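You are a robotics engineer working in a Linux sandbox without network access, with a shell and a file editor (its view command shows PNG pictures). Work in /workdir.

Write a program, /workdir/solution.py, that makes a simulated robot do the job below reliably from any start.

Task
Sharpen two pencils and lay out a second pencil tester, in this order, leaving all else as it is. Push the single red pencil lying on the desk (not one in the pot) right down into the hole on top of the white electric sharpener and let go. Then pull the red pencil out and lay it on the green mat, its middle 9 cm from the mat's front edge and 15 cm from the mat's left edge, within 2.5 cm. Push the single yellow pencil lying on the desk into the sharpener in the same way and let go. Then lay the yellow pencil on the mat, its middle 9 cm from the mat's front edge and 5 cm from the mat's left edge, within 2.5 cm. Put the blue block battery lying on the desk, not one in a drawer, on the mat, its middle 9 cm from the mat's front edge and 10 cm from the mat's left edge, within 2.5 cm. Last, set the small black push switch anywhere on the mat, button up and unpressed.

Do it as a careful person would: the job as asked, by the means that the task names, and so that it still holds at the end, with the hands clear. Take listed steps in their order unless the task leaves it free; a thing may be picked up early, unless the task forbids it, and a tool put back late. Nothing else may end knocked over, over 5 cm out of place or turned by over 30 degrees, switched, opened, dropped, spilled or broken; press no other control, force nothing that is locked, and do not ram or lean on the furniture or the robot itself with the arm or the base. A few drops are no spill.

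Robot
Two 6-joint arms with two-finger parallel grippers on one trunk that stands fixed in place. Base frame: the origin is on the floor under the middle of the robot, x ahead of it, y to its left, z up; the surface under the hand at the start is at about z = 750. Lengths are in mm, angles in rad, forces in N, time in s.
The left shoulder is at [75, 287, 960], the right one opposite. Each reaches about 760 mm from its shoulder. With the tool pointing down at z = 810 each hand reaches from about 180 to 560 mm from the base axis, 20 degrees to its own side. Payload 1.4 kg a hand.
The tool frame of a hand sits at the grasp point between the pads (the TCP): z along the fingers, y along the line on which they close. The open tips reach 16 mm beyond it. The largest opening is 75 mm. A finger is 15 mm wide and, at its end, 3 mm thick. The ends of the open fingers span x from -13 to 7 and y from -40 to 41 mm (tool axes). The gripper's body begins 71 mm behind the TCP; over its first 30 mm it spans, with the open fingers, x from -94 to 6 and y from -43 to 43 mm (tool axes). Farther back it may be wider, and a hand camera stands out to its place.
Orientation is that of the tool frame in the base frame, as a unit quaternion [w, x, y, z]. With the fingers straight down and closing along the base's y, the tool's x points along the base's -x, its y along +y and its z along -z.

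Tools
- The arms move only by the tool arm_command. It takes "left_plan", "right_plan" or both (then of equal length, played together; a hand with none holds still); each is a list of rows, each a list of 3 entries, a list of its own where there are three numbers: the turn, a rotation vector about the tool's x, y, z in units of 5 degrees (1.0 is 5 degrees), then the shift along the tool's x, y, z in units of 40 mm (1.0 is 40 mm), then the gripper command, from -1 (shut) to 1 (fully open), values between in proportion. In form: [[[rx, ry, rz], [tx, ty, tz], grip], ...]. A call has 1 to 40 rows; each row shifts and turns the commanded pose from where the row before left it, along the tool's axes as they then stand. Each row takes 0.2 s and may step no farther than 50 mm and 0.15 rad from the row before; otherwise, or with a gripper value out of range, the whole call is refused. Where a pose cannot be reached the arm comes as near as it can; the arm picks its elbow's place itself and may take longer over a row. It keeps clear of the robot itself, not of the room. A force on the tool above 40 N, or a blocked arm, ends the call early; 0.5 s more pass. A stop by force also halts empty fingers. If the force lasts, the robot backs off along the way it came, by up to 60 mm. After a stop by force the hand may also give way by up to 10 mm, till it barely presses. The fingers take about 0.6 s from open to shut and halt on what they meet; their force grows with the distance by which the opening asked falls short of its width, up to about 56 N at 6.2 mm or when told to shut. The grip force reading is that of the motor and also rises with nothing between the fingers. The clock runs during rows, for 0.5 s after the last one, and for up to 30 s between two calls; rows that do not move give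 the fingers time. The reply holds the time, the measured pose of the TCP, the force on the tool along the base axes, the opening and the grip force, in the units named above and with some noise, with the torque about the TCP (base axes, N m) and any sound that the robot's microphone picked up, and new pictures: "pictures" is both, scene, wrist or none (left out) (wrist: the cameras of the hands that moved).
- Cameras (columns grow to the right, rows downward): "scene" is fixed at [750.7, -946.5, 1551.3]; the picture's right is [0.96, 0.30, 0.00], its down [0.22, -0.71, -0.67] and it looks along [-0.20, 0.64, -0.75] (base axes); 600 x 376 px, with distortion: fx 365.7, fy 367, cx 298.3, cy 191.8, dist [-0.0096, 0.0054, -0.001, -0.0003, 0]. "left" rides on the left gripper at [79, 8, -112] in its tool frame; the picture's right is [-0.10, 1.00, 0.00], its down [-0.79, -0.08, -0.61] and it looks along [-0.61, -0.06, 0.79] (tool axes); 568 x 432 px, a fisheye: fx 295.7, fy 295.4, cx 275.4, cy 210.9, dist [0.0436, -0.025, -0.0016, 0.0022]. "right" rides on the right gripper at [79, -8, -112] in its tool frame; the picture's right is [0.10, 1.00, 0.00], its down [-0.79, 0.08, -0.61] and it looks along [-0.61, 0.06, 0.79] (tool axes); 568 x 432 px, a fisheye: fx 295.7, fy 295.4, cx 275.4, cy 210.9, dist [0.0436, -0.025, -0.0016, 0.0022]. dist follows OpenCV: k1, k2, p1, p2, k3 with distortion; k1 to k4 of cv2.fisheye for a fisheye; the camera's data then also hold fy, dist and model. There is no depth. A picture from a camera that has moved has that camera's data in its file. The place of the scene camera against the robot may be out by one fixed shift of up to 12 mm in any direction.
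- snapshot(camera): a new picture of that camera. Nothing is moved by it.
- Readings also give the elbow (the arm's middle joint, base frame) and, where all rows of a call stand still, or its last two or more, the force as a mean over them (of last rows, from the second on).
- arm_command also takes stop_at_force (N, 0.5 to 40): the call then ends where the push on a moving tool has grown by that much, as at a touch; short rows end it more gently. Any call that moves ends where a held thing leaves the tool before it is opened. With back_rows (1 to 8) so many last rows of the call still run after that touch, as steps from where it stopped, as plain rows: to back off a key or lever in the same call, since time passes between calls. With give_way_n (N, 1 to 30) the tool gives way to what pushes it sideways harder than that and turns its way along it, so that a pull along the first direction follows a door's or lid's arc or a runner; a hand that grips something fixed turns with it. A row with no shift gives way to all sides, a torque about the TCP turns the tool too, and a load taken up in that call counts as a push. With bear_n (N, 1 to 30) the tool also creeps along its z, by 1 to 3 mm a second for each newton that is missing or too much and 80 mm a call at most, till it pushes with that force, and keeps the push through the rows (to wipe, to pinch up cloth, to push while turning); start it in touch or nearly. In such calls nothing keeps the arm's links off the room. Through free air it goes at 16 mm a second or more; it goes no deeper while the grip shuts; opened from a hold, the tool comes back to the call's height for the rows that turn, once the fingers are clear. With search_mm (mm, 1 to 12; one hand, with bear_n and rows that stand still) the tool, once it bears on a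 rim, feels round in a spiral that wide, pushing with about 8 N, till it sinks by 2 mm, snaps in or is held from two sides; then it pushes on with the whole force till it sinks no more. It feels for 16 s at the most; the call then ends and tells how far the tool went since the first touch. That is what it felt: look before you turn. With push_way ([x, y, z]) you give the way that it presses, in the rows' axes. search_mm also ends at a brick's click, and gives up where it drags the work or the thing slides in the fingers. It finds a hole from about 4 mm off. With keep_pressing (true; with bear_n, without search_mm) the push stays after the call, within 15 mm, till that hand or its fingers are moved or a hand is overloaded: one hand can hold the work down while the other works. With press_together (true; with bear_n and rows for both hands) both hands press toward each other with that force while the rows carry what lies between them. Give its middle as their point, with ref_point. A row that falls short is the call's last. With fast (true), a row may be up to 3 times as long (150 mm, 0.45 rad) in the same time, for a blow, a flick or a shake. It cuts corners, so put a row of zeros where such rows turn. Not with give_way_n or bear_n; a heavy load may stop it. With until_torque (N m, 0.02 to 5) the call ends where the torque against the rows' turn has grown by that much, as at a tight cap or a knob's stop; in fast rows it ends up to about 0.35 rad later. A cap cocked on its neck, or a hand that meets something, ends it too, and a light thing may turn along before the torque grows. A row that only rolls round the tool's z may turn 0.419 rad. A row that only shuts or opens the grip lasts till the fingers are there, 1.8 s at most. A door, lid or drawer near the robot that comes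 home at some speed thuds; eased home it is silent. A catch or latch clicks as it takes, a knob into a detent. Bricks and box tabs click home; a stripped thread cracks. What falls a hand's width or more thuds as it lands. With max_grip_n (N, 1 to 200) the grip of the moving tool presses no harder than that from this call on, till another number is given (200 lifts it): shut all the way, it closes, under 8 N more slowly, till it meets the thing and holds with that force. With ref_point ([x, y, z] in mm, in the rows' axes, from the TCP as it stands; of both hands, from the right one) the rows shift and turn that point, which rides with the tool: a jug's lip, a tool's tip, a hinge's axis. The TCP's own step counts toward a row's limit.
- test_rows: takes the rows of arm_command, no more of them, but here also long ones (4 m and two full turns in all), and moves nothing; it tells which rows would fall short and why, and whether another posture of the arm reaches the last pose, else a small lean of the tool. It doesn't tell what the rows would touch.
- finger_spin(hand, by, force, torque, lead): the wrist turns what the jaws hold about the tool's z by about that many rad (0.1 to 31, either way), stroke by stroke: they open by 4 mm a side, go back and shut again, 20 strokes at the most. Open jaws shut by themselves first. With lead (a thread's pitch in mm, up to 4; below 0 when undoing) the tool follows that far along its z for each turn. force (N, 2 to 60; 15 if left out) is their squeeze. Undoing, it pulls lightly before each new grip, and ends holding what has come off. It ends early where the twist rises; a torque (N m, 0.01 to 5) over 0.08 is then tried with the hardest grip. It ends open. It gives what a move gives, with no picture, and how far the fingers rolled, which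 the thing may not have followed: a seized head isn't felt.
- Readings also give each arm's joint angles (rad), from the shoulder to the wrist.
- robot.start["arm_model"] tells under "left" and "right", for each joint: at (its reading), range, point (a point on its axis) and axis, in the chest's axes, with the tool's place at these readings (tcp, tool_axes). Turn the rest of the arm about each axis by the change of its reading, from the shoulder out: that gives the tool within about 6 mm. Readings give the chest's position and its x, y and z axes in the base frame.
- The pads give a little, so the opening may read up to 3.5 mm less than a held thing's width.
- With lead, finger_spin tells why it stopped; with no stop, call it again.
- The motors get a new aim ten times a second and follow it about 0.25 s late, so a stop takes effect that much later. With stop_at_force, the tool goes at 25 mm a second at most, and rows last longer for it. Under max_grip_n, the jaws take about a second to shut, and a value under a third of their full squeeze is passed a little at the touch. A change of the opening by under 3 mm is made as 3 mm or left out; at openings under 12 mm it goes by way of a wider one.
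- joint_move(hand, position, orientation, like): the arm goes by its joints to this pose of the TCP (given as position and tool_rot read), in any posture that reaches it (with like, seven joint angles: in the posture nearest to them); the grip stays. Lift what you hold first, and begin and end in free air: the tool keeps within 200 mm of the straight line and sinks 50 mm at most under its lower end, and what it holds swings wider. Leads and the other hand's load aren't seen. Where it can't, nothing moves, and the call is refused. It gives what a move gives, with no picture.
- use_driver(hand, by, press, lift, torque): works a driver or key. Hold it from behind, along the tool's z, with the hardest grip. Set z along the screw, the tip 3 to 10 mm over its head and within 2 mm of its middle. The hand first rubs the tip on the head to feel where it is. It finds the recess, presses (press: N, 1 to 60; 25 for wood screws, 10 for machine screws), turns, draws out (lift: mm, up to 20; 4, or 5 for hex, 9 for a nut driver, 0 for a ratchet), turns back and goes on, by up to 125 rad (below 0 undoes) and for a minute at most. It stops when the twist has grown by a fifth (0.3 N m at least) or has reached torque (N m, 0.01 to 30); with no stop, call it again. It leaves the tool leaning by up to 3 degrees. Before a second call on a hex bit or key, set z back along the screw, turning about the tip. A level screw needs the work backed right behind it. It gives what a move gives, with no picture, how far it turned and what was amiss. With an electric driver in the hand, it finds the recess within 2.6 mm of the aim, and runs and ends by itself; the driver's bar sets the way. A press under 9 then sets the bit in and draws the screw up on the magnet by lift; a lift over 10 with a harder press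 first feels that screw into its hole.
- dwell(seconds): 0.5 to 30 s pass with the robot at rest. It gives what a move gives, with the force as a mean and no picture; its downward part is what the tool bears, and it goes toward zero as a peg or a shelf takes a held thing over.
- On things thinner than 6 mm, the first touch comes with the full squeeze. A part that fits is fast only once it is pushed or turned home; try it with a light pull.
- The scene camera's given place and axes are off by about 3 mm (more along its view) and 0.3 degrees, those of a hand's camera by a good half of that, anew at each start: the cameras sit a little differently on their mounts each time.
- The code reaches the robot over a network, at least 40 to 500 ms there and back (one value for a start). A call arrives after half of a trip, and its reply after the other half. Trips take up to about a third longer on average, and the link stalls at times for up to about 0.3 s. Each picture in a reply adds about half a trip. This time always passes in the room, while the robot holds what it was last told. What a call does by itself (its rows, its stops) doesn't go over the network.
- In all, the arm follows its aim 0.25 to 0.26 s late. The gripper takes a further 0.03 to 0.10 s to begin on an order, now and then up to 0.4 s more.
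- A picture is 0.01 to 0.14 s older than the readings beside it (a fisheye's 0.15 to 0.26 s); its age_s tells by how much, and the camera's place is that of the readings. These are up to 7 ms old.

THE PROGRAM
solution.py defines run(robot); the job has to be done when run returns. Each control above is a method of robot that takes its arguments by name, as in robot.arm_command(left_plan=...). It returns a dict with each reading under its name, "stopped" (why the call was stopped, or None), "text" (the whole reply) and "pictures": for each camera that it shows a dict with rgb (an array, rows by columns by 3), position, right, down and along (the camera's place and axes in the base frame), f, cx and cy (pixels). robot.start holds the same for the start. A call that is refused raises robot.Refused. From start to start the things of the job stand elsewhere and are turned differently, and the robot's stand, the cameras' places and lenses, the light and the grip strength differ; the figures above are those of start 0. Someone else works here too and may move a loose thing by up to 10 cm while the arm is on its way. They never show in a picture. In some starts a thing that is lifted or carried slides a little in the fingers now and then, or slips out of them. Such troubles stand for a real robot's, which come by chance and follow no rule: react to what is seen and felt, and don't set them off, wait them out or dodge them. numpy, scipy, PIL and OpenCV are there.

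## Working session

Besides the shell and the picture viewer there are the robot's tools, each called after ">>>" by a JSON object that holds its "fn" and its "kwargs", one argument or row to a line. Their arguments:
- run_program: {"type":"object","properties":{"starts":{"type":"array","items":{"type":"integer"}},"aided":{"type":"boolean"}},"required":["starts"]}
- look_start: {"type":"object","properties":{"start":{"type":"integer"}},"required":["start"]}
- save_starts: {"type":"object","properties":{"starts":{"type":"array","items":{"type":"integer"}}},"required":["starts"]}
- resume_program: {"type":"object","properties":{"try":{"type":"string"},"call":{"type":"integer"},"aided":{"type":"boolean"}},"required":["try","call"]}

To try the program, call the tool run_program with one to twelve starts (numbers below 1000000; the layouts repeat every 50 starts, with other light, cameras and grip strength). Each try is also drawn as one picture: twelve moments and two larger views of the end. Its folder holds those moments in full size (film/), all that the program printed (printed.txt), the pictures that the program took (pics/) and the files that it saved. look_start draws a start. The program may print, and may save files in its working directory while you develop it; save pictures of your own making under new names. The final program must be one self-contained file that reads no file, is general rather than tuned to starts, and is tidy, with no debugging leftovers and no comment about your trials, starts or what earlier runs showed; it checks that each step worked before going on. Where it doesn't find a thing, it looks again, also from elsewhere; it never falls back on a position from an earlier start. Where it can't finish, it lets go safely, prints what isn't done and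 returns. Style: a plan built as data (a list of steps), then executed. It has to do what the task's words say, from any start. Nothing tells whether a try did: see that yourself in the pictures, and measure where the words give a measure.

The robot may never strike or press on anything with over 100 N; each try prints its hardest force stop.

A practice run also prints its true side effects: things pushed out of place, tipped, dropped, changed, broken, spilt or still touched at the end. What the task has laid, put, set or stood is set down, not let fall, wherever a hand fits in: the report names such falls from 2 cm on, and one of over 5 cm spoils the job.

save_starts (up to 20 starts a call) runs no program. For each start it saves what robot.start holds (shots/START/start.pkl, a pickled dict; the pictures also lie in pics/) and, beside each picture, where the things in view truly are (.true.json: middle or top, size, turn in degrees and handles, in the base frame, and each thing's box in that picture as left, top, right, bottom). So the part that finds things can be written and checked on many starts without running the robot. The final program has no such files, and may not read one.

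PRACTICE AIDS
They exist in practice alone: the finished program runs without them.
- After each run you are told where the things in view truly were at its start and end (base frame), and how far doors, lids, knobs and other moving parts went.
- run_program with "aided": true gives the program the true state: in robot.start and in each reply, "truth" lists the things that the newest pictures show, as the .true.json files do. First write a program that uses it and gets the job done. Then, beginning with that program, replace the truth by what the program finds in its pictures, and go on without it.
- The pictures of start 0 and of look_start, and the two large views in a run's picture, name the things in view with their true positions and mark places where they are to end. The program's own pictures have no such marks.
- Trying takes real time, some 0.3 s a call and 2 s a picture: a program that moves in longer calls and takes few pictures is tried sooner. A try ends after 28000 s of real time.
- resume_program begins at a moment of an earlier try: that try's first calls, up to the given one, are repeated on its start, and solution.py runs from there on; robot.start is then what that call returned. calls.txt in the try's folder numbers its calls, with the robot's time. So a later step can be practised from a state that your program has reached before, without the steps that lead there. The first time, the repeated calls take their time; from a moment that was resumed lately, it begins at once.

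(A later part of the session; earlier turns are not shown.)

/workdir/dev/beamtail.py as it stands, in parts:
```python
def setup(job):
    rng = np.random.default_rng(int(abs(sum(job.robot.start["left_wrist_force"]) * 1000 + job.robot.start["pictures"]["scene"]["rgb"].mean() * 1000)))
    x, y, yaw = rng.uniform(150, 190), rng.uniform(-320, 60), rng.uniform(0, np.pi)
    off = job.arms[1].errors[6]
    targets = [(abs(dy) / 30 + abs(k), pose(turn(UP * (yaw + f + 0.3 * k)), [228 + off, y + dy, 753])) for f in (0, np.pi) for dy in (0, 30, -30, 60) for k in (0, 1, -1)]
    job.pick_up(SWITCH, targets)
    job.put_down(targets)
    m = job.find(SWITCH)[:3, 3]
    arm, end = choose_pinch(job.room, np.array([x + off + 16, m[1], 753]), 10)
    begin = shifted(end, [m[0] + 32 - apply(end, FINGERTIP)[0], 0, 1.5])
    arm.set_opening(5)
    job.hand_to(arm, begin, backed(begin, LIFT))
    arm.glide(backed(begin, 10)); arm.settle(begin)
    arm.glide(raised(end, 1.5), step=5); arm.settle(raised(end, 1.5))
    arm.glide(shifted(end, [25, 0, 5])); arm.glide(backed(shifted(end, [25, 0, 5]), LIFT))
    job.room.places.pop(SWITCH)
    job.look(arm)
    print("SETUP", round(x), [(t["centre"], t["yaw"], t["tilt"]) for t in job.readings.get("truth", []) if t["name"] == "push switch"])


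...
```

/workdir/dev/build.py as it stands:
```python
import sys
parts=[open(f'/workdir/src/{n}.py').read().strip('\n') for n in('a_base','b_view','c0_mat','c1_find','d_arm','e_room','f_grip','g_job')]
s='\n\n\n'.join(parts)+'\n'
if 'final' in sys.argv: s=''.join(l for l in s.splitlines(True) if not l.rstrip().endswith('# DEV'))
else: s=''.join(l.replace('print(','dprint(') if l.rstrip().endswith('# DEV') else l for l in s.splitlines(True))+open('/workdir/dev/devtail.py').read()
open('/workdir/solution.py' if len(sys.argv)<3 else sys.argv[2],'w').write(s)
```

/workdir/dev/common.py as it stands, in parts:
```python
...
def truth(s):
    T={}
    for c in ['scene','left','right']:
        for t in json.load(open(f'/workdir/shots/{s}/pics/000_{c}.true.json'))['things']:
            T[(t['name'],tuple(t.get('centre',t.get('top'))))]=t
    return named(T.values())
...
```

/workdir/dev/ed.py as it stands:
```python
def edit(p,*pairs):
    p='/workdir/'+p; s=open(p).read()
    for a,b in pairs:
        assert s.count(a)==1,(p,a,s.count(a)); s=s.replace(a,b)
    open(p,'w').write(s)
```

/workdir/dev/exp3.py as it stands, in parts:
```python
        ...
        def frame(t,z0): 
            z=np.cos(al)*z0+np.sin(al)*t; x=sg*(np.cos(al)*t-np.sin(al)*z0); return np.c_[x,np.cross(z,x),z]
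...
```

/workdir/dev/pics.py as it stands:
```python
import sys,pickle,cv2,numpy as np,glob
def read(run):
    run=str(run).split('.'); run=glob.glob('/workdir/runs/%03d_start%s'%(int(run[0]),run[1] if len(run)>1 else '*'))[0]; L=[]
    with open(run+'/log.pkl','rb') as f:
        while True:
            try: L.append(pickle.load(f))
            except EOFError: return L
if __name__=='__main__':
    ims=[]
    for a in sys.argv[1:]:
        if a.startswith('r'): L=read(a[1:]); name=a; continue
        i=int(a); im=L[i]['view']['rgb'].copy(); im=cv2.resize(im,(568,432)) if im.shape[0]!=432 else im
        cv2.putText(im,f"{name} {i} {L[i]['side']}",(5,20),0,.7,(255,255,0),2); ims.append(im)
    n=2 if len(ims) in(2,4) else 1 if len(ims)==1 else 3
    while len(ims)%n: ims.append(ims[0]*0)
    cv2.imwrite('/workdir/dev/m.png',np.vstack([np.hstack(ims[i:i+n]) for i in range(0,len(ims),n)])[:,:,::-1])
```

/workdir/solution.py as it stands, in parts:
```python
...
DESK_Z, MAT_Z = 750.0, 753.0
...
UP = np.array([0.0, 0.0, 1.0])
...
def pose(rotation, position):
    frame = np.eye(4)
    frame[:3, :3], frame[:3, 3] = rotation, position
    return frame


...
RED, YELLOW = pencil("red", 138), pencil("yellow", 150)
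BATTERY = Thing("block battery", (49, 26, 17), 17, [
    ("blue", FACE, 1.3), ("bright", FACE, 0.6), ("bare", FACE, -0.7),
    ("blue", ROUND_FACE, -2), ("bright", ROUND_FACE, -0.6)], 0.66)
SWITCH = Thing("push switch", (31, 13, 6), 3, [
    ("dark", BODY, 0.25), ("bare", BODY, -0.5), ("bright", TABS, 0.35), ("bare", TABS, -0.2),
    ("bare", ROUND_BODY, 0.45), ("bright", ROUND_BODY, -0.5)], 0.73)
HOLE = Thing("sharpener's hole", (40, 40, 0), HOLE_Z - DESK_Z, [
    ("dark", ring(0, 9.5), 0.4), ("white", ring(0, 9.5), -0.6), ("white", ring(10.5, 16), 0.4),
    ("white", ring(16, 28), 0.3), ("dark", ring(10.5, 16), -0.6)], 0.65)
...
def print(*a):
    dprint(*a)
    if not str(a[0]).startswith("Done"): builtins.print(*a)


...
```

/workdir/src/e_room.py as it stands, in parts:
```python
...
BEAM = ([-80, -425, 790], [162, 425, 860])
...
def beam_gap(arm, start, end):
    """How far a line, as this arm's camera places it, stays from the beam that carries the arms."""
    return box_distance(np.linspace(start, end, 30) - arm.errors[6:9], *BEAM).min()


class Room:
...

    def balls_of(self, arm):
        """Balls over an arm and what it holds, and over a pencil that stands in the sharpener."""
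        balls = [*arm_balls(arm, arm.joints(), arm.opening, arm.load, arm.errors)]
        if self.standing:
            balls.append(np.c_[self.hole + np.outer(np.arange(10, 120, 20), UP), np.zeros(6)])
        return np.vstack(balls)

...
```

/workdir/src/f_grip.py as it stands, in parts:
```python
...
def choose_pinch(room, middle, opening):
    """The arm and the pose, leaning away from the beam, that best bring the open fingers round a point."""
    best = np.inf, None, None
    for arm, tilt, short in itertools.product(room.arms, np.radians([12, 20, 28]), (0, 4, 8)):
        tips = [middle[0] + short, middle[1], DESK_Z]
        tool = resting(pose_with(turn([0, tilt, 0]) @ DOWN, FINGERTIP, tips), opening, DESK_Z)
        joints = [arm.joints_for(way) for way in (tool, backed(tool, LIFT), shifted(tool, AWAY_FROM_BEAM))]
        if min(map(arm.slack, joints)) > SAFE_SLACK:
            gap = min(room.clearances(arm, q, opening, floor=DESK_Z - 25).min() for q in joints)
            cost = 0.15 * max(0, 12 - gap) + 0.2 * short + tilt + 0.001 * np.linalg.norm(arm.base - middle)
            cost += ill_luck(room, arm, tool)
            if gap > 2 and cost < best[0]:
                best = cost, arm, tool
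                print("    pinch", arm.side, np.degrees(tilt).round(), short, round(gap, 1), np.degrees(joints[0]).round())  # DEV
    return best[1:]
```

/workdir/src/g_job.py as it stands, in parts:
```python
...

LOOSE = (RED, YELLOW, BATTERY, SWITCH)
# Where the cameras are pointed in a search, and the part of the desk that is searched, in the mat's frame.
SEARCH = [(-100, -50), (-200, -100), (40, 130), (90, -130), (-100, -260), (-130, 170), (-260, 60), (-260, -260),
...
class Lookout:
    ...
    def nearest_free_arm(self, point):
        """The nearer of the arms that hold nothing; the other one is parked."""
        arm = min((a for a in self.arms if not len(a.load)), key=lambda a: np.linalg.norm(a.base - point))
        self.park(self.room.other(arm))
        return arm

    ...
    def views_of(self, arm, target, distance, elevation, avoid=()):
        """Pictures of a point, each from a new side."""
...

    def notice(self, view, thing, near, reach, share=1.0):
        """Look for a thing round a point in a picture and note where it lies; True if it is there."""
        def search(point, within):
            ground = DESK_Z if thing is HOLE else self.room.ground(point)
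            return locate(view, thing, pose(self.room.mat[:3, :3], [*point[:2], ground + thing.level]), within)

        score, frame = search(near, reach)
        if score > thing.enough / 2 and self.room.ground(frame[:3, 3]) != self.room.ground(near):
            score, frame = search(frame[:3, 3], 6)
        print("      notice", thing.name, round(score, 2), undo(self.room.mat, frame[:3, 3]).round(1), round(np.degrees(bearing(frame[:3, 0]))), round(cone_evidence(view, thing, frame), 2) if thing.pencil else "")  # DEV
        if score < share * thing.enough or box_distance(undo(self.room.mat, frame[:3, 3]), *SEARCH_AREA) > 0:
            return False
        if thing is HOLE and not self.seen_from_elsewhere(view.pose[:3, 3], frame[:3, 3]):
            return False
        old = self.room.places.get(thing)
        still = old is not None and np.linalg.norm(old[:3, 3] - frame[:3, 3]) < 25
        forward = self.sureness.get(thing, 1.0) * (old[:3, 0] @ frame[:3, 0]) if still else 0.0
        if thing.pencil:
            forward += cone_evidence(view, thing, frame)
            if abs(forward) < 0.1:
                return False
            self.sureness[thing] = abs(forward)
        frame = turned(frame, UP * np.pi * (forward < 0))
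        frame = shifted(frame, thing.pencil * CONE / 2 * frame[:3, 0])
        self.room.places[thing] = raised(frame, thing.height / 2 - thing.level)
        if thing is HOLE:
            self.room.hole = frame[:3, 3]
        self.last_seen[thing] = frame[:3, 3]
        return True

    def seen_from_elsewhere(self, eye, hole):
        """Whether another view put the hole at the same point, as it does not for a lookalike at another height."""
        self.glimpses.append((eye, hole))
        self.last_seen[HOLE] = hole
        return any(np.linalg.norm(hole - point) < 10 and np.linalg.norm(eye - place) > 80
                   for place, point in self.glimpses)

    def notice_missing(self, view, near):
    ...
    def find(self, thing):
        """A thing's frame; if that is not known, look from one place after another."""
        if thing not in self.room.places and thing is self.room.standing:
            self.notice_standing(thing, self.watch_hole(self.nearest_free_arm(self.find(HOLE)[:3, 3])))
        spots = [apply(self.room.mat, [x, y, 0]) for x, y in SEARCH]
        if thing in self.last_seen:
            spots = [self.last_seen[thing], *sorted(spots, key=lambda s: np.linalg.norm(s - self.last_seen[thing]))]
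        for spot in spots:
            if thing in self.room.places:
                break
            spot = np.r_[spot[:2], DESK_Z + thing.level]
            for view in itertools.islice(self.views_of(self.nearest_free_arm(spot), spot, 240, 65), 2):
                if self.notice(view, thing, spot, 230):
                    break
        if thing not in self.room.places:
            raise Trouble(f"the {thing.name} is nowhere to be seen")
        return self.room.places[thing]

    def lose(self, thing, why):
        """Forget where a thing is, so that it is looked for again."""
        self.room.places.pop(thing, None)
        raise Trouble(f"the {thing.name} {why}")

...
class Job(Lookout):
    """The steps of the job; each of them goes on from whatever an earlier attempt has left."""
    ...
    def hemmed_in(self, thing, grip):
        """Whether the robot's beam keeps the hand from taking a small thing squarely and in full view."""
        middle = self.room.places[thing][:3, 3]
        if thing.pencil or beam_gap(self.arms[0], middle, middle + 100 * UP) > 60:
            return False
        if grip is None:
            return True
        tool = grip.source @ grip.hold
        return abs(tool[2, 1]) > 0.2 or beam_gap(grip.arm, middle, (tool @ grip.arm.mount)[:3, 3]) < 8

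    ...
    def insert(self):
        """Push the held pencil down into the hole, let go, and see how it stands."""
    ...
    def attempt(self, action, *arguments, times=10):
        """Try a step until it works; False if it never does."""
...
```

View /workdir/dev/m.png

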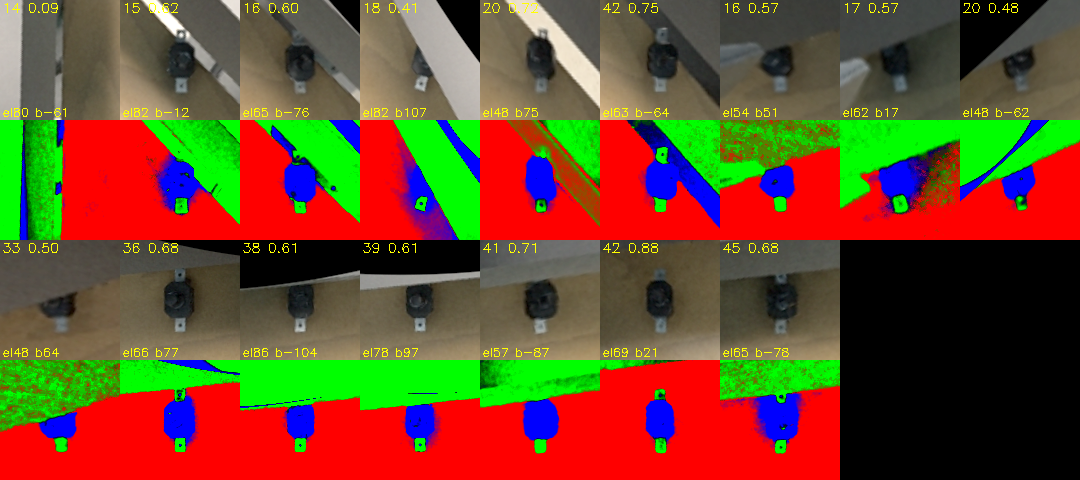

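```bash
cd /workdir && python3 - <<'EOF'
import sys
sys.path.insert(0,'/workdir/dev')
from ed import edit
edit('src/e_room.py',
('''    def balls_of(self, arm):
''','''    def beam_front(self):
        """The x of the beam's front, as the cameras place it."""
        return BEAM[1][0] + np.mean([arm.errors[6] for arm in self.arms])

    def balls_of(self, arm):
'''))
edit('src/f_grip.py',
('''np.radians([12, 20, 28]), (0, 4, 8)):''','''np.radians([12, 22, 31]), (0, 4, 8)):'''),
('''            if gap > 2 and cost < best[0]:''','''            if gap > -2 and cost < best[0]:'''))
edit('src/g_job.py',
('''    def notice(self, view, thing, near, reach, share=1.0):
        """Look for a thing round a point in a picture and note where it lies; True if it is there."""
''','''    def notice(self, view, thing, near, reach, share=1.0, twice=False):
        """Look for a thing round a point in a picture and note where it lies; True if it is there.

        That takes this share of its usual score and, if so asked, a second view that agrees.
        """
'''),
('''        if thing is HOLE and not self.seen_from_elsewhere(view.pose[:3, 3], frame[:3, 3]):
''','''        if (twice or thing is HOLE) and not self.seen_from_elsewhere(thing, view.pose[:3, 3], frame[:3, 3]):
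'''),
('''    def seen_from_elsewhere(self, eye, hole):
        """Whether another view put the hole at the same point, as it does not for a lookalike at another height."""
        self.glimpses.append((eye, hole))
        self.last_seen[HOLE] = hole
        return any(np.linalg.norm(hole - point) < 10 and np.linalg.norm(eye - place) > 80
                   for place, point in self.glimpses)
''','''    def seen_from_elsewhere(self, thing, eye, at):
        """Whether another view put the thing at the same point, as it does not for a lookalike at another height."""
        self.glimpses.append((eye, at))
        self.last_seen[thing] = at
        return any(np.linalg.norm(at - point) < 10 and np.linalg.norm(eye - place) > 80
                   for place, point in self.glimpses)
'''),
('''            spot = np.r_[spot[:2], DESK_Z + thing.level]
            for view in itertools.islice(self.views_of(self.nearest_free_arm(spot), spot, 240, 65), 2):
                if self.notice(view, thing, spot, 230):
                    break
''','''            spot = np.r_[spot[:2], DESK_Z + thing.level]
            views = itertools.islice(self.views_of(self.nearest_free_arm(spot), spot, 240, 65), 2)
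            if not any(self.notice(view, thing, spot, 230) for view in views):
                if thing in SMALL and spot[0] < self.room.beam_front() + 125:
                    self.search_along_beam(thing, spot[1])
'''),
('''    def lose(self, thing, why):
''','''    def search_along_beam(self, thing, y):
        """The robot's beam and the desk's edge cut into a thing's look, so a poorer one will do there."""
        spot = np.array([self.room.beam_front(), y, DESK_Z + thing.level])
        for view in itertools.islice(self.views_of(self.nearest_free_arm(spot), spot, 220, 45), 3):
            if any(self.notice(view, thing, spot + [0, along, 0], 32, 0.72, twice=True)
                   for along in (0, -55, 55, -110, 110)):
                return

    def lose(self, thing, why):
'''),
('''LOOSE = (RED, YELLOW, BATTERY, SWITCH)
''','''SMALL = (BATTERY, SWITCH)
LOOSE = (RED, YELLOW, *SMALL)
'''),
('''        if thing.pencil or beam_gap(self.arms[0], middle, middle + 100 * UP) > 60:
''','''        if thing not in SMALL or middle[0] > self.room.beam_front() + 60:
'''))
EOF
sed -i 's/rng.uniform(150, 190), rng.uniform(-320, 60)/rng.uniform(146, 166), rng.uniform(-320, 60)/' dev/beamtail.py
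sed -i 's/^    job.room.places.pop(SWITCH)$/    job.room.places.pop(SWITCH); job.last_seen[SWITCH] = m + [0, rng.uniform(-60, 60), 0]/' dev/beamtail.py
cat >> dev/beamtail.py <<'EOF'
_run = run
def run(robot):
    Job.attempt.__kwdefaults__["times"] = 3
    _run(robot)
EOF
python3 dev/build.py && cat dev/beamtail.py >> solution.py; grep -n "desk" dev/*.py | head -3; python3 - <<'EOF'
import sys; sys.path.insert(0,'/workdir/dev')
import common
print([(s,common.truth(s)['mat']['centre'][0]) for s in (1,7,14,20,22,25,33,35,37,38,40,45)])
EOF
```

```text
[(1, 666.0), (7, 716.0), (14, 666.0), (20, 666.0), (22, 666.0), (25, 666.0), (33, 666.0), (35, 716.0), (37, 716.0), (38, 666.0), (40, 666.0), (45, 666.0)]
```

>>> {"fn": "run_program", "kwargs": {
  "starts": [14,20,33,38],
  "aided": true
}}

```text
start 14: the program ran to its end; ended at 202 s after 115 calls; force stops 0; side effects: none; picture: runs/023_start14/film.png
truly, at the start (base frame, mm): blunt pencil middle [357.0, -1.0, 753.0], turned 0.0 degrees; sharpener hole top [490.0, 170.0, 810.0], turned -90.0 degrees; craft mat middle [666.0, -300.0, 751.0], turned -90.0 degrees; blunt pencil middle [335.0, 78.0, 753.0], turned 180.0 degrees; block battery middle [374.0, -100.0, 759.0], turned -90.0 degrees; push switch middle [211.0, 35.0, 753.0], turned 19.0 degrees; electric pencil sharpener middle [490.0, 170.0, 798.0], turned -90.0 degrees; shavings drawer middle [475.0, 170.0, 764.0], slid to 0.0 (shut 0.0, open 48.0); beech block middle [403.0, 311.0, 754.0], turned -103.0 degrees; acrylic bar middle [437.0, 294.0, 752.0], turned -88.0 degrees; glued pencil middle [627.0, -218.0, 762.0], turned 9.0 degrees; steel bar middle [471.0, 318.0, 752.0], turned -96.0 degrees; glued pencil middle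 [631.0, -252.0, 762.0], turned 9.0 degrees; copper strip middle [505.0, 300.0, 751.0], turned -81.0 degrees; taped battery middle [644.0, -232.0, 762.0], turned -81.0 degrees
truly, at the end (base frame, mm): blunt pencil middle [357.0, -1.0, 753.0], turned 0.0 degrees; sharpener hole top [490.0, 170.0, 810.0], turned -90.0 degrees; craft mat middle [666.0, -300.0, 751.0], turned -90.0 degrees; blunt pencil middle [335.0, 78.0, 753.0], turned 180.0 degrees; block battery middle [374.0, -100.0, 759.0], turned -90.0 degrees; push switch middle [483.0, -206.0, 756.0], turned -46.0 degrees; beech block middle [403.0, 311.0, 754.0], turned -103.0 degrees; acrylic bar middle [437.0, 294.0, 752.0], turned -88.0 degrees; glass test dish middle [445.0, 420.0, 765.0], turned -90.0 degrees; finished pencil tester middle [272.0, 550.0, 762.0], turned -90.0 degrees; steel bar middle [471.0, 318.0, 752.0], turned -96.0 degrees; water beaker middle [440.0, 525.0, 796.0], turned -90.0 degrees; electric pencil sharpener middle [490.0, 170.0, 798.0], turned -90.0 degrees; copper strip middle [505.0, 300.0, 751.0], turned -81.0 degrees; push switch button middle [483.0, -206.0, 762.0], slid to -0.0 (shut 0.0, open 2.0); shavings drawer middle [475.0, 170.0, 764.0], slid to 0.0 (shut 0.0, open 48.0)
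truly, parts that move: shavings drawer slides from 0 (shut) to 48 (open) mm: 0 at the start, 0 to 0 on the way, 0 at the end; tester button slides from 0 (shut) to 2 (open) mm: -0 at the start, -0 to -0 on the way, -0 at the end; push switch button slides from 0 (shut) to 2 (open) mm: -0 at the start, -0 to -0 on the way, -0 at the end
SETUP 162 [([168.0, -241.0, 753.0], 52.0, 0)]

start 20: the program ran to its end; ended at 176 s after 86 calls; force stops 0; side effects: none; picture: runs/023_start20/film.png
truly, at the start (base frame, mm): blunt pencil middle [348.0, 6.0, 753.0], turned 0.0 degrees; sharpener hole top [490.0, 220.0, 810.0], turned -90.0 degrees; craft mat middle [666.0, -250.0, 751.0], turned -90.0 degrees; blunt pencil middle [312.0, 114.0, 753.0], turned 180.0 degrees; block battery middle [374.0, -50.0, 759.0], turned -90.0 degrees; push switch middle [212.0, 16.0, 753.0], turned -108.0 degrees; push switch button middle [212.0, 16.0, 759.0], slid to -0.0 (shut 0.0, open 2.0); electric pencil sharpener middle [490.0, 220.0, 798.0], turned -90.0 degrees; shavings drawer middle [475.0, 220.0, 764.0], slid to 0.0 (shut 0.0, open 48.0); beech block middle [403.0, 361.0, 754.0], turned -103.0 degrees; acrylic bar middle [437.0, 344.0, 752.0], turned -88.0 degrees; steel bar middle [471.0, 368.0, 752.0], turned -96.0 degrees; copper strip middle [505.0, 350.0, 751.0], turned -81.0 degrees; glued pencil middle [627.0, -168.0, 762.0], turned 9.0 degrees; wire middle [636.0, -180.0, 772.0]; glued pencil middle [631.0, -202.0, 762.0], turned 9.0 degrees
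truly, at the end (base frame, mm): blunt pencil middle [348.0, 6.0, 753.0], turned 0.0 degrees; sharpener hole top [490.0, 220.0, 810.0], turned -90.0 degrees; craft mat middle [666.0, -250.0, 751.0], turned -90.0 degrees; blunt pencil middle [312.0, 114.0, 753.0], turned 180.0 degrees; block battery middle [374.0, -50.0, 759.0], turned -90.0 degrees; push switch middle [483.0, -70.0, 756.0], turned -45.0 degrees; beech block middle [403.0, 361.0, 754.0], turned -103.0 degrees; acrylic bar middle [437.0, 344.0, 752.0], turned -88.0 degrees; steel bar middle [471.0, 368.0, 752.0], turned -96.0 degrees; glass test dish middle [445.0, 470.0, 765.0], turned -90.0 degrees; electric pencil sharpener middle [490.0, 220.0, 798.0], turned -90.0 degrees; shavings drawer middle [475.0, 220.0, 764.0], slid to 0.0 (shut 0.0, open 48.0); finished pencil tester middle [272.0, 600.0, 762.0], turned -90.0 degrees; tape strip middle [499.0, -397.0, 754.0], its own corners [[480.0, -387.0, 754.0], [479.0, -406.0, 754.0], [518.0, -407.0, 758.0], [518.0, -388.0, 758.0]], 100% lying open; copper strip middle [505.0, 350.0, 751.0], turned -81.0 degrees; release card middle [501.0, -430.0, 753.0], turned -87.0 degrees
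truly, parts that move: push switch button slides from 0 (shut) to 2 (open) mm: -0 at the start, -0 to -0 on the way, -0 at the end; shavings drawer slides from 0 (shut) to 48 (open) mm: 0 at the start, 0 to 0 on the way, 0 at the end; tester button slides from 0 (shut) to 2 (open) mm: -0 at the start, -0 to -0 on the way, -0 at the end
SETUP 162 [([217.0, 9.0, 753.0], -129.0, 0)]

start 33: the program ran to its end; ended at 716 s after 299 calls; force stops 1, the hardest at 40 N; side effects: none; picture: runs/023_start33/film.png
truly, at the start (base frame, mm): blunt pencil middle [340.0, -181.0, 753.0], turned 0.0 degrees; sharpener hole top [490.0, 120.0, 810.0], turned -90.0 degrees; craft mat middle [666.0, -350.0, 751.0], turned -90.0 degrees; blunt pencil middle [344.0, -41.0, 753.0], turned 180.0 degrees; block battery middle [374.0, -150.0, 759.0], turned -90.0 degrees; push switch middle [230.0, -16.0, 753.0], turned -65.0 degrees; electric pencil sharpener middle [490.0, 120.0, 798.0], turned -90.0 degrees; shavings drawer middle [475.0, 120.0, 764.0], slid to 0.0 (shut 0.0, open 48.0); beech block middle [403.0, 261.0, 754.0], turned -103.0 degrees; acrylic bar middle [437.0, 244.0, 752.0], turned -88.0 degrees; steel bar middle [471.0, 268.0, 752.0], turned -96.0 degrees; copper strip middle [505.0, 250.0, 751.0], turned -81.0 degrees; glued pencil middle [627.0, -268.0, 762.0], turned 9.0 degrees; glued pencil middle [631.0, -302.0, 762.0], turned 9.0 degrees; wire middle [636.0, -280.0, 772.0]; release card middle [501.0, -530.0, 753.0], turned -87.0 degrees
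truly, at the end (base frame, mm): blunt pencil middle [339.0, -185.0, 753.0], turned 16.0 degrees; sharpener hole top [490.0, 120.0, 810.0], turned -90.0 degrees; craft mat middle [666.0, -350.0, 751.0], turned -90.0 degrees; blunt pencil middle [344.0, -41.0, 753.0], turned 180.0 degrees; block battery middle [374.0, -150.0, 759.0], turned -90.0 degrees; push switch middle [146.0, -178.0, 753.0], turned -5.0 degrees; tester button middle [267.0, 500.0, 777.0], slid to -0.0 (shut 0.0, open 2.0); finished pencil tester middle [272.0, 500.0, 762.0], turned -90.0 degrees; beech block middle [403.0, 261.0, 754.0], turned -103.0 degrees; push switch button middle [146.0, -178.0, 759.0], slid to -0.0 (shut 0.0, open 2.0); glass test dish middle [445.0, 370.0, 765.0], turned -90.0 degrees; water beaker middle [440.0, 475.0, 796.0], turned -90.0 degrees; acrylic bar middle [437.0, 244.0, 752.0], turned -88.0 degrees; steel bar middle [471.0, 268.0, 752.0], turned -96.0 degrees; copper strip middle [505.0, 250.0, 751.0], turned -81.0 degrees; roll of clear tape middle [420.0, 565.0, 759.0], turned -90.0 degrees
truly, parts that move: shavings drawer slides from 0 (shut) to 48 (open) mm: 0 at the start, 0 to 0 on the way, 0 at the end; push switch button slides from 0 (shut) to 2 (open) mm: -0 at the start, -0 to -0 on the way, -0 at the end; tester button slides from 0 (shut) to 2 (open) mm: -0 at the start, -0 to -0 on the way, -0 at the end
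Trouble: the right arm was stopped: stopped in row 5 (right hand): the force on the tool passed its limit at 40 N (the readings are from after the stop); the commanded pose is now the measured one
SETUP 163 [([170.0, -179.0, 753.0], 12.0, 0)]
Trouble: the push switch could not be taken
Trouble: the push switch could not be taken
Trouble: the push switch could not be taken
Not done: set the push switch on the mat

start 38: the program ran to its end; ended at 182 s after 109 calls; force stops 0; side effects: none; picture: runs/023_start38/film.png
truly, at the start (base frame, mm): blunt pencil middle [323.0, -84.0, 753.0], turned 0.0 degrees; sharpener hole top [490.0, 120.0, 810.0], turned -90.0 degrees; craft mat middle [666.0, -350.0, 751.0], turned -90.0 degrees; blunt pencil middle [357.0, 25.0, 753.0], turned 180.0 degrees; block battery middle [374.0, -150.0, 759.0], turned -90.0 degrees; push switch middle [205.0, -79.0, 753.0], turned -137.0 degrees; push switch button middle [205.0, -79.0, 759.0], slid to -0.0 (shut 0.0, open 2.0); electric pencil sharpener middle [490.0, 120.0, 798.0], turned -90.0 degrees; shavings drawer middle [475.0, 120.0, 764.0], slid to 0.0 (shut 0.0, open 48.0); beech block middle [403.0, 261.0, 754.0], turned -103.0 degrees; acrylic bar middle [437.0, 244.0, 752.0], turned -88.0 degrees; glued pencil middle [627.0, -268.0, 762.0], turned 9.0 degrees; steel bar middle [471.0, 268.0, 752.0], turned -96.0 degrees; glued pencil middle [631.0, -302.0, 762.0], turned 9.0 degrees; copper strip middle [505.0, 250.0, 751.0], turned -81.0 degrees; taped battery middle [644.0, -282.0, 762.0], turned -81.0 degrees
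truly, at the end (base frame, mm): blunt pencil middle [323.0, -84.0, 753.0], turned 0.0 degrees; sharpener hole top [490.0, 120.0, 810.0], turned -90.0 degrees; craft mat middle [666.0, -350.0, 751.0], turned -90.0 degrees; blunt pencil middle [357.0, 25.0, 753.0], turned 180.0 degrees; block battery middle [379.0, -151.0, 759.0], turned -91.0 degrees; push switch middle [481.0, -249.0, 756.0], turned 90.0 degrees; finished pencil tester middle [272.0, 500.0, 762.0], turned -90.0 degrees; beech block middle [403.0, 261.0, 754.0], turned -103.0 degrees; glass test dish middle [445.0, 370.0, 765.0], turned -90.0 degrees; water beaker middle [440.0, 475.0, 796.0], turned -90.0 degrees; acrylic bar middle [437.0, 244.0, 752.0], turned -88.0 degrees; steel bar middle [471.0, 268.0, 752.0], turned -96.0 degrees; copper strip middle [505.0, 250.0, 751.0], turned -81.0 degrees; roll of clear tape middle [420.0, 565.0, 759.0], turned -90.0 degrees; electric pencil sharpener middle [490.0, 120.0, 798.0], turned -90.0 degrees; shavings drawer middle [475.0, 120.0, 764.0], slid to 0.0 (shut 0.0, open 48.0)
truly, parts that move: push switch button slides from 0 (shut) to 2 (open) mm: -0 at the start, -0 to -0 on the way, -0 at the end; shavings drawer slides from 0 (shut) to 48 (open) mm: 0 at the start, 0 to 0 on the way, 0 at the end; tester button slides from 0 (shut) to 2 (open) mm: -0 at the start, -0 to -0 on the way, -0 at the end
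SETUP 148 [([160.0, -165.0, 753.0], -130.0, 0)]
```

```bash
cd /workdir && grep -B12 -A3 "was stopped" runs/023_start33/dev.txt | grep -v "look \|notice" | cut -c1-150; for s in 14 38 33; do echo == $s; awk '/SETUP/,0' runs/023_start$s/dev.txt | grep -v "look " | awk '/notice push/{if ($4>0.52) printf "%s%s%s ", $4,$5,$6; next} /notice/{next} {print}' | cut -c1-200 | grep -v "press 3" | awk '/^.*pinch (left|right)/{l=$0; next} {if(l)print l; l=""; print}' | head -22; done
```

```text
      press 6 [-1.3 -0.5  1.2] [-2.1, -5.0, 10.5]
      shut 11.7 53.9
      press 3 [-0.1 -0.7  0.6] [0.6, -1.1, 8.5]
      press 6 [ 0.3 -0.3  0.2] [3.0, -0.6, 14.5]
    pinch right 12.0 0 10.8 [ 31.  22. 140.  29.  82.  30.]
    pinch right 22.0 0 18.4 [ 28.  31. 132.  38.  79.  25.]
      heard stops so far: 1, the hardest at 40 N
      heard stopped in row 5 (right hand): the force on the tool passed its limit at 40 N (the readings are from after the stop); the commanded pose i
retaken [-0.04  0.   -0.04  0.04  0.01 -0.04]
Trouble: the right arm was stopped: stopped in row 5 (right hand): the force on the tool passed its limit at 40 N (the readings are from after the sto
      heard stops so far: 1, the hardest at 40 N
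    grip push switch right cost 2.07 z [-0.14  0.   -0.99] x -1.0 along 0.0 [ 31.  25. 132.  30.  86.  17.]
      heard stops so far: 1, the hardest at 40 N
== 14
SETUP 162 [([168.0, -241.0, 753.0], 52.0, 0)]
Done: setup
    pinch right 31.0 0 6.7 [ 16.  34. 133.  42.  84.   9.]
      press 6 [-2.5 -1.4 -1.1] [0.6, -3.2, 7.2]
      pinch 0.0
      slid 0.0 [-5.8 -2.8 -0.6] [2.3, 0.4, -1.6]
0.86[-230.-180.9     grip push switch right cost 2.49 z [-0.14  0.   -0.99] x -1.0 along 0.0 [ 43.  23. 135.  29.  92.  -9.]
      press 6 [-2.3 -1.9 -1.5] [-1.7, -0.5, 9.1]
      shut 11.8 60.0
      press 6 [-0.7 -0.8 -1.8] [-8.7, -0.7, 4.2]
      press 9 [-0.3 -0.8 -2.3] [-3.9, -1.8, 6.9]
0.88[42. Done: set the push switch on the mat
== 38
SETUP 148 [([160.0, -165.0, 753.0], -130.0, 0)]
Done: setup
    pinch right 31.0 0 5.0 [ 30.  37. 127.  44.  75.  26.]
      press 6 [0.5 0.2 0.4] [4.1, -1.8, 11.3]
      pinch 11.4
      slid 11.4 [74.6  0.5  1.5] [-3.9, -1.1, 1.2]
0.96[-211.7-117.     grip push switch right cost 2.63 z [-0.14  0.   -0.99] x -1.0 along 0.0 [ 30.  25. 131.  31.  86.  27.]
      press 6 [ 1.1  0.6 -0.8] [-0.5, -1.7, 13.0]
      shut 11.4 59.2
      press 6 [-0.7 -0.1 -0.8] [-6.6, 0.6, 5.6]
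0.94[40. Done: set the push switch on the mat
== 33
SETUP 163 [([170.0, -179.0, 753.0], 12.0, 0)]
Done: setup
      heard stops so far: 1, the hardest at 40 N
0.59[-32.6       heard stops so far: 1, the hardest at 40 N
0.59[-32.6-96.3       heard stops so far: 1, the hardest at 40 N
0.87[-272.-128.7       heard stops so far: 1, the hardest at 40 N
0.74[-270.-130.7       heard stops so far: 1, the hardest at 40 N
    grip push switch right cost 5.36 z [-0.28  0.   -0.96] x -1.0 along 0.0 [ 34.  25. 137.  33.  83.  20.]
    pinch right 31.0 0 13.0 [ 26.  38. 126.  45.  76.  22.]
      heard stops so far: 1, the hardest at 40 N
      heard stops so far: 1, the hardest at 40 N
      heard stops so far: 1, the hardest at 40 N
      heard stops so far: 1, the hardest at 40 N
      heard stops so far: 1, the hardest at 40 N
      press 6 [ 1.  -0.5  2. ] [2.3, -1.7, 11.5]
      heard stops so far: 1, the hardest at 40 N
      heard stops so far: 1, the hardest at 40 N
      pinch 0.0
      slid 0.0 [ 3.5 -0.5  3.6] [-0.4, 0.8, -0.6]
      heard stops so far: 1, the hardest at 40 N
      heard stops so far: 1, the hardest at 40 N
      heard stops so far: 1, the hardest at 40 N
```

```bash
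cd /workdir && awk '/SETUP/,0' runs/023_start33/dev.txt | grep -v "look \|heard" | awk '/notice push/{if ($4>0.52) printf "%s%s%s ", $4,$5,$6; next} /notice/{next} {print}' | cut -c1-160 | grep -v "press 3" | sed -n 8,26p; grep -n "stopped\|40 N" runs/023_start33/calls.txt | head -3;  python3 - <<'EOF'
import sys; sys.path.insert(0,'/workdir/dev')
import pics,numpy as np
L=pics.read('23.33'); last=None
for i,e in enumerate(L):
    t=[(t['centre'],t['yaw']) for t in e['truth'] or [] if t['name']=='push switch']
    if t and t!=last: print(i,round(e['t']),t); last=t
print(L[-1]['mat'][:3,3])
EOF
```

```text
      pinch 0.0
      slid 0.0 [ 3.5 -0.5  3.6] [-0.4, 0.8, -0.6]
0.55[-183.6-167.3 0.78[-281.-128.2     pinch right 12.0 8 1.0 [ 32.  20. 143.  28.  82.  31.]
    pinch right 22.0 0 0.4 [ 30.  28. 136.  35.  78.  27.]
    pinch right 31.0 0 5.0 [ 27.  37. 129.  43.  75.  23.]
      press 6 [ 2.4 -0.1  2. ] [5.5, -2.2, 11.2]
      pinch 0.0
      slid 0.0 [ 3.5 -1.   4.2] [1.8, 1.0, -2.3]
0.62[-291.7-125. 0.53[-153.2-187.5 0.75[-291.9-124.4 0.57[-291.4-125.6     pinch right 22.0 8 -2.0 [ 31.  28. 137.  35.  78.  28.]
    pinch right 31.0 4 -0.1 [ 28.  36. 130.  43.  74.  24.]
      press 6 [ 1.2 -0.5  1.9] [7.6, -2.3, 9.5]
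      pinch 0.0
      slid 0.0 [ 7.4 -0.5  3.2] [1.9, 1.9, -1.6]
0.6[-294.9-129.6     pinch right 31.0 8 0.5 [ 28.  36. 130.  43.  75.  23.]
      press 6 [1.9 0.9 1.6] [5.7, -2.3, 12.7]
      pinch 0.0
      slid 0.0 [11.8  1.   3.5] [0.0, -0.4, -0.5]
Trouble: the push switch could not be taken
0.55[-286.6-226.1 0.55[-286.8-226.1 0.59[-180.511.5 0.7[-294.8-129.3 0.56[-295.-126.4     pinch right 31.0 8 0.2 [ 28.  36. 130.  43.  74.  24.]
0 0 [([230.0, -16.0, 753.0], -65.0)]
10 68 [([234.0, -170.0, 827.0], 15.0)]
11 82 [([225.0, -176.0, 753.0], 15.0)]
12 117 [([187.0, -167.0, 753.0], -26.0)]
14 145 [([259.0, -167.0, 753.0], 0.0)]
17 169 [([230.0, -174.0, 827.0], 27.0)]
18 183 [([220.0, -177.0, 753.0], 27.0)]
19 209 [([170.0, -179.0, 753.0], 12.0)]
26 262 [([161.0, -178.0, 753.0], -4.0)]
29 297 [([150.0, -175.0, 753.0], -24.0)]
35 349 [([146.0, -179.0, 753.0], -12.0)]
45 446 [([146.0, -178.0, 753.0], -5.0)]
[455. -54. 753.]
```

```bash
cd /workdir && python3 - <<'EOF'
import sys
sys.path.insert(0,'/workdir/dev')
from ed import edit
edit('src/f_grip.py',
('''    for arm, tilt, short in itertools.product(room.arms, np.radians([12, 22, 31]), (0, 4, 8)):
        tips = [middle[0] + short, middle[1], DESK_Z]
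''','''    for arm, tilt, past in itertools.product(room.arms, np.radians([12, 22, 30]), (6, 3, 0)):
        tips = [middle[0] - past, middle[1], DESK_Z]
'''),
('''0.15 * max(0, 12 - gap) + 0.2 * short + tilt''','''0.15 * max(0, 10 - gap) - 0.2 * past + tilt'''),
('''np.degrees(tilt).round(), short,''','''np.degrees(tilt).round(), past,'''))
EOF
sed -i 's/rng.uniform(146, 166), rng.uniform(-320, 60)/rng.uniform(152, 170), rng.choice([rng.uniform(-340, -240), rng.uniform(-330, -250)])/; s/    arm.glide(raised(end, 1.5), step=5); arm.settle(raised(end, 1.5))/    arm.glide(raised(end, 2.5), step=5); arm.settle(raised(end, 2.5))/' dev/beamtail.py
python3 dev/build.py && cat dev/beamtail.py >> solution.py
```

```text
(no output)
```

>>> {"fn": "run_program", "kwargs": {
  "starts": [1,25,45],
  "aided": true
}}

```text
start 1: the program ran to its end; ended at 253 s after 109 calls; force stops 0; side effects: none; picture: runs/024_start1/film.png
truly, at the start (base frame, mm): blunt pencil middle [301.0, 87.0, 753.0], turned 0.0 degrees; sharpener hole top [490.0, 270.0, 810.0], turned -90.0 degrees; craft mat middle [666.0, -200.0, 751.0], turned -90.0 degrees; blunt pencil middle [339.0, 115.0, 753.0], turned 180.0 degrees; block battery middle [374.0, 0.0, 759.0], turned -90.0 degrees; push switch middle [217.0, -20.0, 753.0], turned 62.0 degrees; electric pencil sharpener middle [490.0, 270.0, 798.0], turned -90.0 degrees; shavings drawer middle [475.0, 270.0, 764.0], slid to 0.0 (shut 0.0, open 48.0); beech block middle [403.0, 411.0, 754.0], turned -103.0 degrees; acrylic bar middle [437.0, 394.0, 752.0], turned -88.0 degrees; steel bar middle [471.0, 418.0, 752.0], turned -96.0 degrees; copper strip middle [505.0, 400.0, 751.0], turned -81.0 degrees;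 glued pencil middle [627.0, -118.0, 762.0], turned 9.0 degrees; glued pencil middle [631.0, -152.0, 762.0], turned 9.0 degrees; release card middle [501.0, -380.0, 753.0], turned -87.0 degrees
truly, at the end (base frame, mm): blunt pencil middle [301.0, 87.0, 753.0], turned 0.0 degrees; sharpener hole top [490.0, 270.0, 810.0], turned -90.0 degrees; craft mat middle [666.0, -200.0, 751.0], turned -90.0 degrees; blunt pencil middle [339.0, 115.0, 753.0], turned 180.0 degrees; block battery middle [374.0, 0.0, 759.0], turned -90.0 degrees; push switch middle [478.0, -122.0, 756.0], turned -4.0 degrees; beech block middle [403.0, 411.0, 754.0], turned -103.0 degrees; acrylic bar middle [437.0, 394.0, 752.0], turned -88.0 degrees; electric pencil sharpener middle [490.0, 270.0, 798.0], turned -90.0 degrees; shavings drawer middle [475.0, 270.0, 764.0], slid to 0.0 (shut 0.0, open 48.0); steel bar middle [471.0, 418.0, 752.0], turned -96.0 degrees; brass wool tin middle [420.0, -525.0, 766.0], turned -90.0 degrees; release card middle [501.0, -380.0, 753.0], turned -87.0 degrees; glass test dish middle [445.0, 520.0, 765.0], turned -90.0 degrees; copper strip middle [505.0, 400.0, 751.0], turned -81.0 degrees; led middle [474.0, -467.0, 756.0], turned -70.0 degrees
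truly, parts that move: shavings drawer slides from 0 (shut) to 48 (open) mm: 0 at the start, 0 to 0 on the way, 0 at the end; tester button slides from 0 (shut) to 2 (open) mm: -0 at the start, -0 to -0 on the way, -0 at the end; push switch button slides from 0 (shut) to 2 (open) mm: -0 at the start, -0 to -0 on the way, -0 at the end
Trouble: the push switch is not where it was
Trouble: a pose is out of reach
SETUP 162 [([239.0, -301.0, 753.0], 85.0, 0)]

start 25: the program ran to its end; ended at 145 s after 74 calls; force stops 0; side effects: none; picture: runs/024_start25/film.png
truly, at the start (base frame, mm): blunt pencil middle [353.0, -65.0, 753.0], turned 0.0 degrees; sharpener hole top [490.0, 170.0, 810.0], turned -90.0 degrees; craft mat middle [666.0, -300.0, 751.0], turned -90.0 degrees; blunt pencil middle [351.0, 10.0, 753.0], turned 180.0 degrees; block battery middle [374.0, -100.0, 759.0], turned -90.0 degrees; push switch middle [202.0, -56.0, 753.0], turned -82.0 degrees; electric pencil sharpener middle [490.0, 170.0, 798.0], turned -90.0 degrees; shavings drawer middle [475.0, 170.0, 764.0], slid to 0.0 (shut 0.0, open 48.0); beech block middle [403.0, 311.0, 754.0], turned -103.0 degrees; acrylic bar middle [437.0, 294.0, 752.0], turned -88.0 degrees; steel bar middle [471.0, 318.0, 752.0], turned -96.0 degrees; copper strip middle [505.0, 300.0, 751.0], turned -81.0 degrees; glued pencil middle [627.0, -218.0, 762.0], turned 9.0 degrees; glued pencil middle [631.0, -252.0, 762.0], turned 9.0 degrees
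truly, at the end (base frame, mm): blunt pencil middle [355.0, -67.0, 753.0], turned 3.0 degrees; sharpener hole top [490.0, 170.0, 810.0], turned -90.0 degrees; craft mat middle [666.0, -300.0, 751.0], turned -90.0 degrees; blunt pencil middle [351.0, 10.0, 753.0], turned 180.0 degrees; block battery middle [374.0, -100.0, 759.0], turned -90.0 degrees; push switch middle [281.0, -61.0, 753.0], turned -142.0 degrees; beech block middle [403.0, 311.0, 754.0], turned -103.0 degrees; acrylic bar middle [437.0, 294.0, 752.0], turned -88.0 degrees; finished pencil tester middle [272.0, 550.0, 762.0], turned -90.0 degrees; glass test dish middle [445.0, 420.0, 765.0], turned -90.0 degrees; steel bar middle [471.0, 318.0, 752.0], turned -96.0 degrees; water beaker middle [440.0, 525.0, 796.0], turned -90.0 degrees; electric pencil sharpener middle [490.0, 170.0, 798.0], turned -90.0 degrees; copper strip middle [505.0, 300.0, 751.0], turned -81.0 degrees; shavings drawer middle [475.0, 170.0, 764.0], slid to 0.0 (shut 0.0, open 48.0); release card middle [501.0, -480.0, 753.0], turned -87.0 degrees
truly, parts that move: shavings drawer slides from 0 (shut) to 48 (open) mm: 0 at the start, 0 to 0 on the way, 0 at the end; tester button slides from 0 (shut) to 2 (open) mm: -0 at the start, -0 to -0 on the way, -0 at the end; push switch button slides from 0 (shut) to 2 (open) mm: -0 at the start, -0 to -0 on the way, -0 at the end
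Trouble: the push switch is not in the fingers
Trouble: the push switch is not in the fingers
Trouble: the push switch is not in the fingers
Not done: setup; set the push switch on the mat

start 45: the program ran to its end; ended at 233 s after 107 calls; force stops 0; side effects: none; picture: runs/024_start45/film.png
truly, at the start (base frame, mm): blunt pencil middle [342.0, 0.0, 753.0], turned 0.0 degrees; sharpener hole top [490.0, 170.0, 810.0], turned -90.0 degrees; craft mat middle [666.0, -300.0, 751.0], turned -90.0 degrees; blunt pencil middle [363.0, 42.0, 753.0], turned 180.0 degrees; block battery middle [374.0, -100.0, 759.0], turned -90.0 degrees; push switch middle [243.0, -160.0, 753.0], turned 166.0 degrees; electric pencil sharpener middle [490.0, 170.0, 798.0], turned -90.0 degrees; shavings drawer middle [475.0, 170.0, 764.0], slid to 0.0 (shut 0.0, open 48.0); beech block middle [403.0, 311.0, 754.0], turned -103.0 degrees; acrylic bar middle [437.0, 294.0, 752.0], turned -88.0 degrees; glued pencil middle [627.0, -218.0, 762.0], turned 9.0 degrees; steel bar middle [471.0, 318.0, 752.0], turned -96.0 degrees; glued pencil middle [631.0, -252.0, 762.0], turned 9.0 degrees; copper strip middle [505.0, 300.0, 751.0], turned -81.0 degrees; taped battery middle [644.0, -232.0, 762.0], turned -81.0 degrees
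truly, at the end (base frame, mm): blunt pencil middle [342.0, 0.0, 753.0], turned 0.0 degrees; sharpener hole top [490.0, 170.0, 810.0], turned -90.0 degrees; craft mat middle [666.0, -300.0, 751.0], turned -90.0 degrees; blunt pencil middle [363.0, 42.0, 753.0], turned 180.0 degrees; block battery middle [374.0, -100.0, 759.0], turned -90.0 degrees; push switch middle [480.0, -202.0, 756.0], turned 135.0 degrees; beech block middle [403.0, 311.0, 754.0], turned -103.0 degrees; acrylic bar middle [437.0, 294.0, 752.0], turned -88.0 degrees; finished pencil tester middle [272.0, 550.0, 762.0], turned -90.0 degrees; glass test dish middle [445.0, 420.0, 765.0], turned -90.0 degrees; steel bar middle [471.0, 318.0, 752.0], turned -96.0 degrees; water beaker middle [440.0, 525.0, 796.0], turned -90.0 degrees; electric pencil sharpener middle [490.0, 170.0, 798.0], turned -90.0 degrees; copper strip middle [505.0, 300.0, 751.0], turned -81.0 degrees; shavings drawer middle [475.0, 170.0, 764.0], slid to 0.0 (shut 0.0, open 48.0); release card middle [501.0, -480.0, 753.0], turned -87.0 degrees
truly, parts that move: shavings drawer slides from 0 (shut) to 48 (open) mm: 0 at the start, 0 to 0 on the way, 0 at the end; tester button slides from 0 (shut) to 2 (open) mm: -0 at the start, -0 to -0 on the way, -0 at the end; push switch button slides from 0 (shut) to 2 (open) mm: -0 at the start, -0 to -0 on the way, -0 at the end
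SETUP 162 [([173.0, -297.0, 753.0], 168.0, 0)]
```

```bash
cd /workdir && for s in 25 45 1; do echo == $s; awk '/Done: look over/,0' runs/024_start$s/dev.txt | grep -v "look " | awk '/notice push/{if ($4>0.52) printf "%s%s%s ", $4,$5,$6; next} /notice/{next} {print}' | cut -c1-200 | grep -v "press 3" | awk '/^.*pinch (left|right)/{l=$0; next} {if(l)print l; l=""; print}' | (if [ $s = 25 ]; then head -18; else awk '/SETUP/,0' | head -8; fi); done; python3 - <<'EOF'
import sys; sys.path.insert(0,'/workdir/dev')
import pics,numpy as np
L=pics.read('24.25'); last=None
for i,e in enumerate(L):
    t=[(t['centre'],t['yaw'],t['tilt']) for t in e['truth'] or [] if t['name']=='push switch']
    if t and t!=last: print(i,round(e['t']),t); last=t
EOF
```

```text
== 25
0.55[-17.56.9 0.57[-21.940.9 0.93[-240.-56.5     grip push switch right cost 3.76 z [-0.  0. -1.] x 1.0 along 0.0 [ 57.  35. 112.  44.  78. -41.]
    pinch right 12.0 6 20.9 [ 47.  33. 117.  40.  79.  47.]
      press 6 [ 0.2 -0.3 -2.9] [0.6, -1.7, 5.2]
      pinch 23.6
      slid 23.6 [69.9 -1.1 -3.4] [-4.1, -2.3, 0.7]
0.92[-165.2-61.6     grip push switch right cost 3.72 z [-0.  0. -1.] x 1.0 along 0.0 [ 52.  34. 112.  36.  88. -47.]
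      press 6 [-0.6  0.3  2.6] [-1.7, 1.6, 10.3]
      shut 4.1 58.1
Trouble: the push switch is not in the fingers
0.93[-162.-57.2     grip push switch right cost 3.73 z [ 0.  0. -1.] x -1.0 along 0.0 [ 46.  37. 106.  39.  88.   4.]
      press 6 [ 0.1 -0.3  2.7] [-1.7, -0.5, 10.7]
      shut 4.3 57.5
Trouble: the push switch is not in the fingers
0.92[-161.4-58.6     grip push switch right cost 4.5 z [ 0.  0. -1.] x -1.0 along 0.0 [ 45.  37. 106.  39.  88.   4.]
      press 6 [ 0.2 -0.2  2.8] [-1.8, -2.6, 10.0]
      shut 4.1 57.9
Trouble: the push switch is not in the fingers
Not done: setup; set the push switch on the mat
== 45
SETUP 162 [([173.0, -297.0, 753.0], 168.0, 0)]
Done: setup
    pinch right 30.0 6 0.4 [  1.  31. 138.  38.  88.  -3.]
      press 6 [-4.1 -0.1 -0.6] [0.7, 0.4, 6.9]
      pinch 11.4
      slid 11.4 [59.7  0.9  3.1] [-2.0, -0.1, 1.5]
0.96[-192.3-296.1     grip push switch right cost 2.53 z [-0.14  0.   -0.99] x -1.0 along 0.0 [  2.  20. 139.  26.  89.  -4.]
      press 6 [-1.6  0.6 -1.1] [0.7, -0.3, 10.6]
== 1
SETUP 162 [([239.0, -301.0, 753.0], 85.0, 0)]
Done: setup
0.89[-201.7-401.3     grip push switch right cost 1.63 z [ 0.14  0.   -0.99] x -1.0 along 0.0 [  5.   7. 153.  21.  82. -78.]
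      press 6 [-0.2 -0.8 -0.9] [-4.6, -0.3, 22.1]
      press 9 [-1.1 -1.2 -2.1] [-4.1, 3.2, 28.0]
      shut 12.2 49.7
      press 6 [-2.3 -1.2 -0.4] [-3.4, -1.6, 5.1]
0.83[36.5 Done: set the push switch on the mat
0 0 [([202.0, -56.0, 753.0], -82.0, 0)]
12 78 [([277.0, -62.0, 753.0], -80.0, 0)]
15 100 [([278.0, -56.0, 753.0], -136.0, 0)]
18 121 [([280.0, -59.0, 753.0], -138.0, 0)]
```

```bash
cd /workdir && awk '/Done: lay the red/,/Done: push the yellow/' runs/021_start1746/dev.txt | cut -c1-170 | grep -v "sight\|notice\|press" | tail -n 19; python3 dev/pics.py r21.1746 26 27 28 31
```

```text
      shut 6.5 51.5
      look 22 right 161 no fit
      look 23 left 167 no fit
      look 24 left 173 [ 1.6  1.6 -0.6] [-0.1  0.2  0.2] [1.2 1.6 1.4]
      ring 0.8 [ 47.2 167.5  94. ]
      ring 0.95 [ 50.1 168.9  94. ]
      ring 0.8 [ 47.2 167.5  94. ]
      ring 0.95 [ 50.1 168.9  94. ]
      in hand [-3.   4.1  1.5] [ 0.  0. -0.]
      look 25 left 176 [ 0.2  1.8 -0.6] [-0.1  0.   0.3] [1.2 1.6 1.5]
      ring 0.97 [ 49.7 168.6  94. ]
      near [-0.7 -0.8 10.2] [ 0.4 -0.9 11. ]
      in 4 [ -2.1  -0.4 -11.6] [-3.8, -0.6, 2.1]
      in 13 [  1.    0.4 -11.6] [-0.8, -0.1, 1.1]
      look 26 right 192 no fit
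      look 27 left 192 no fit
      ring 0.89 [ 49.7 169.3  94. ]
      standing (array([  2.7,  -5. , -39.7]), array([ 0.07,  0.02, -1.  ]), array([35.3,  5.8,  0.2]))
Done: push the yellow pencil into the sharpener
```

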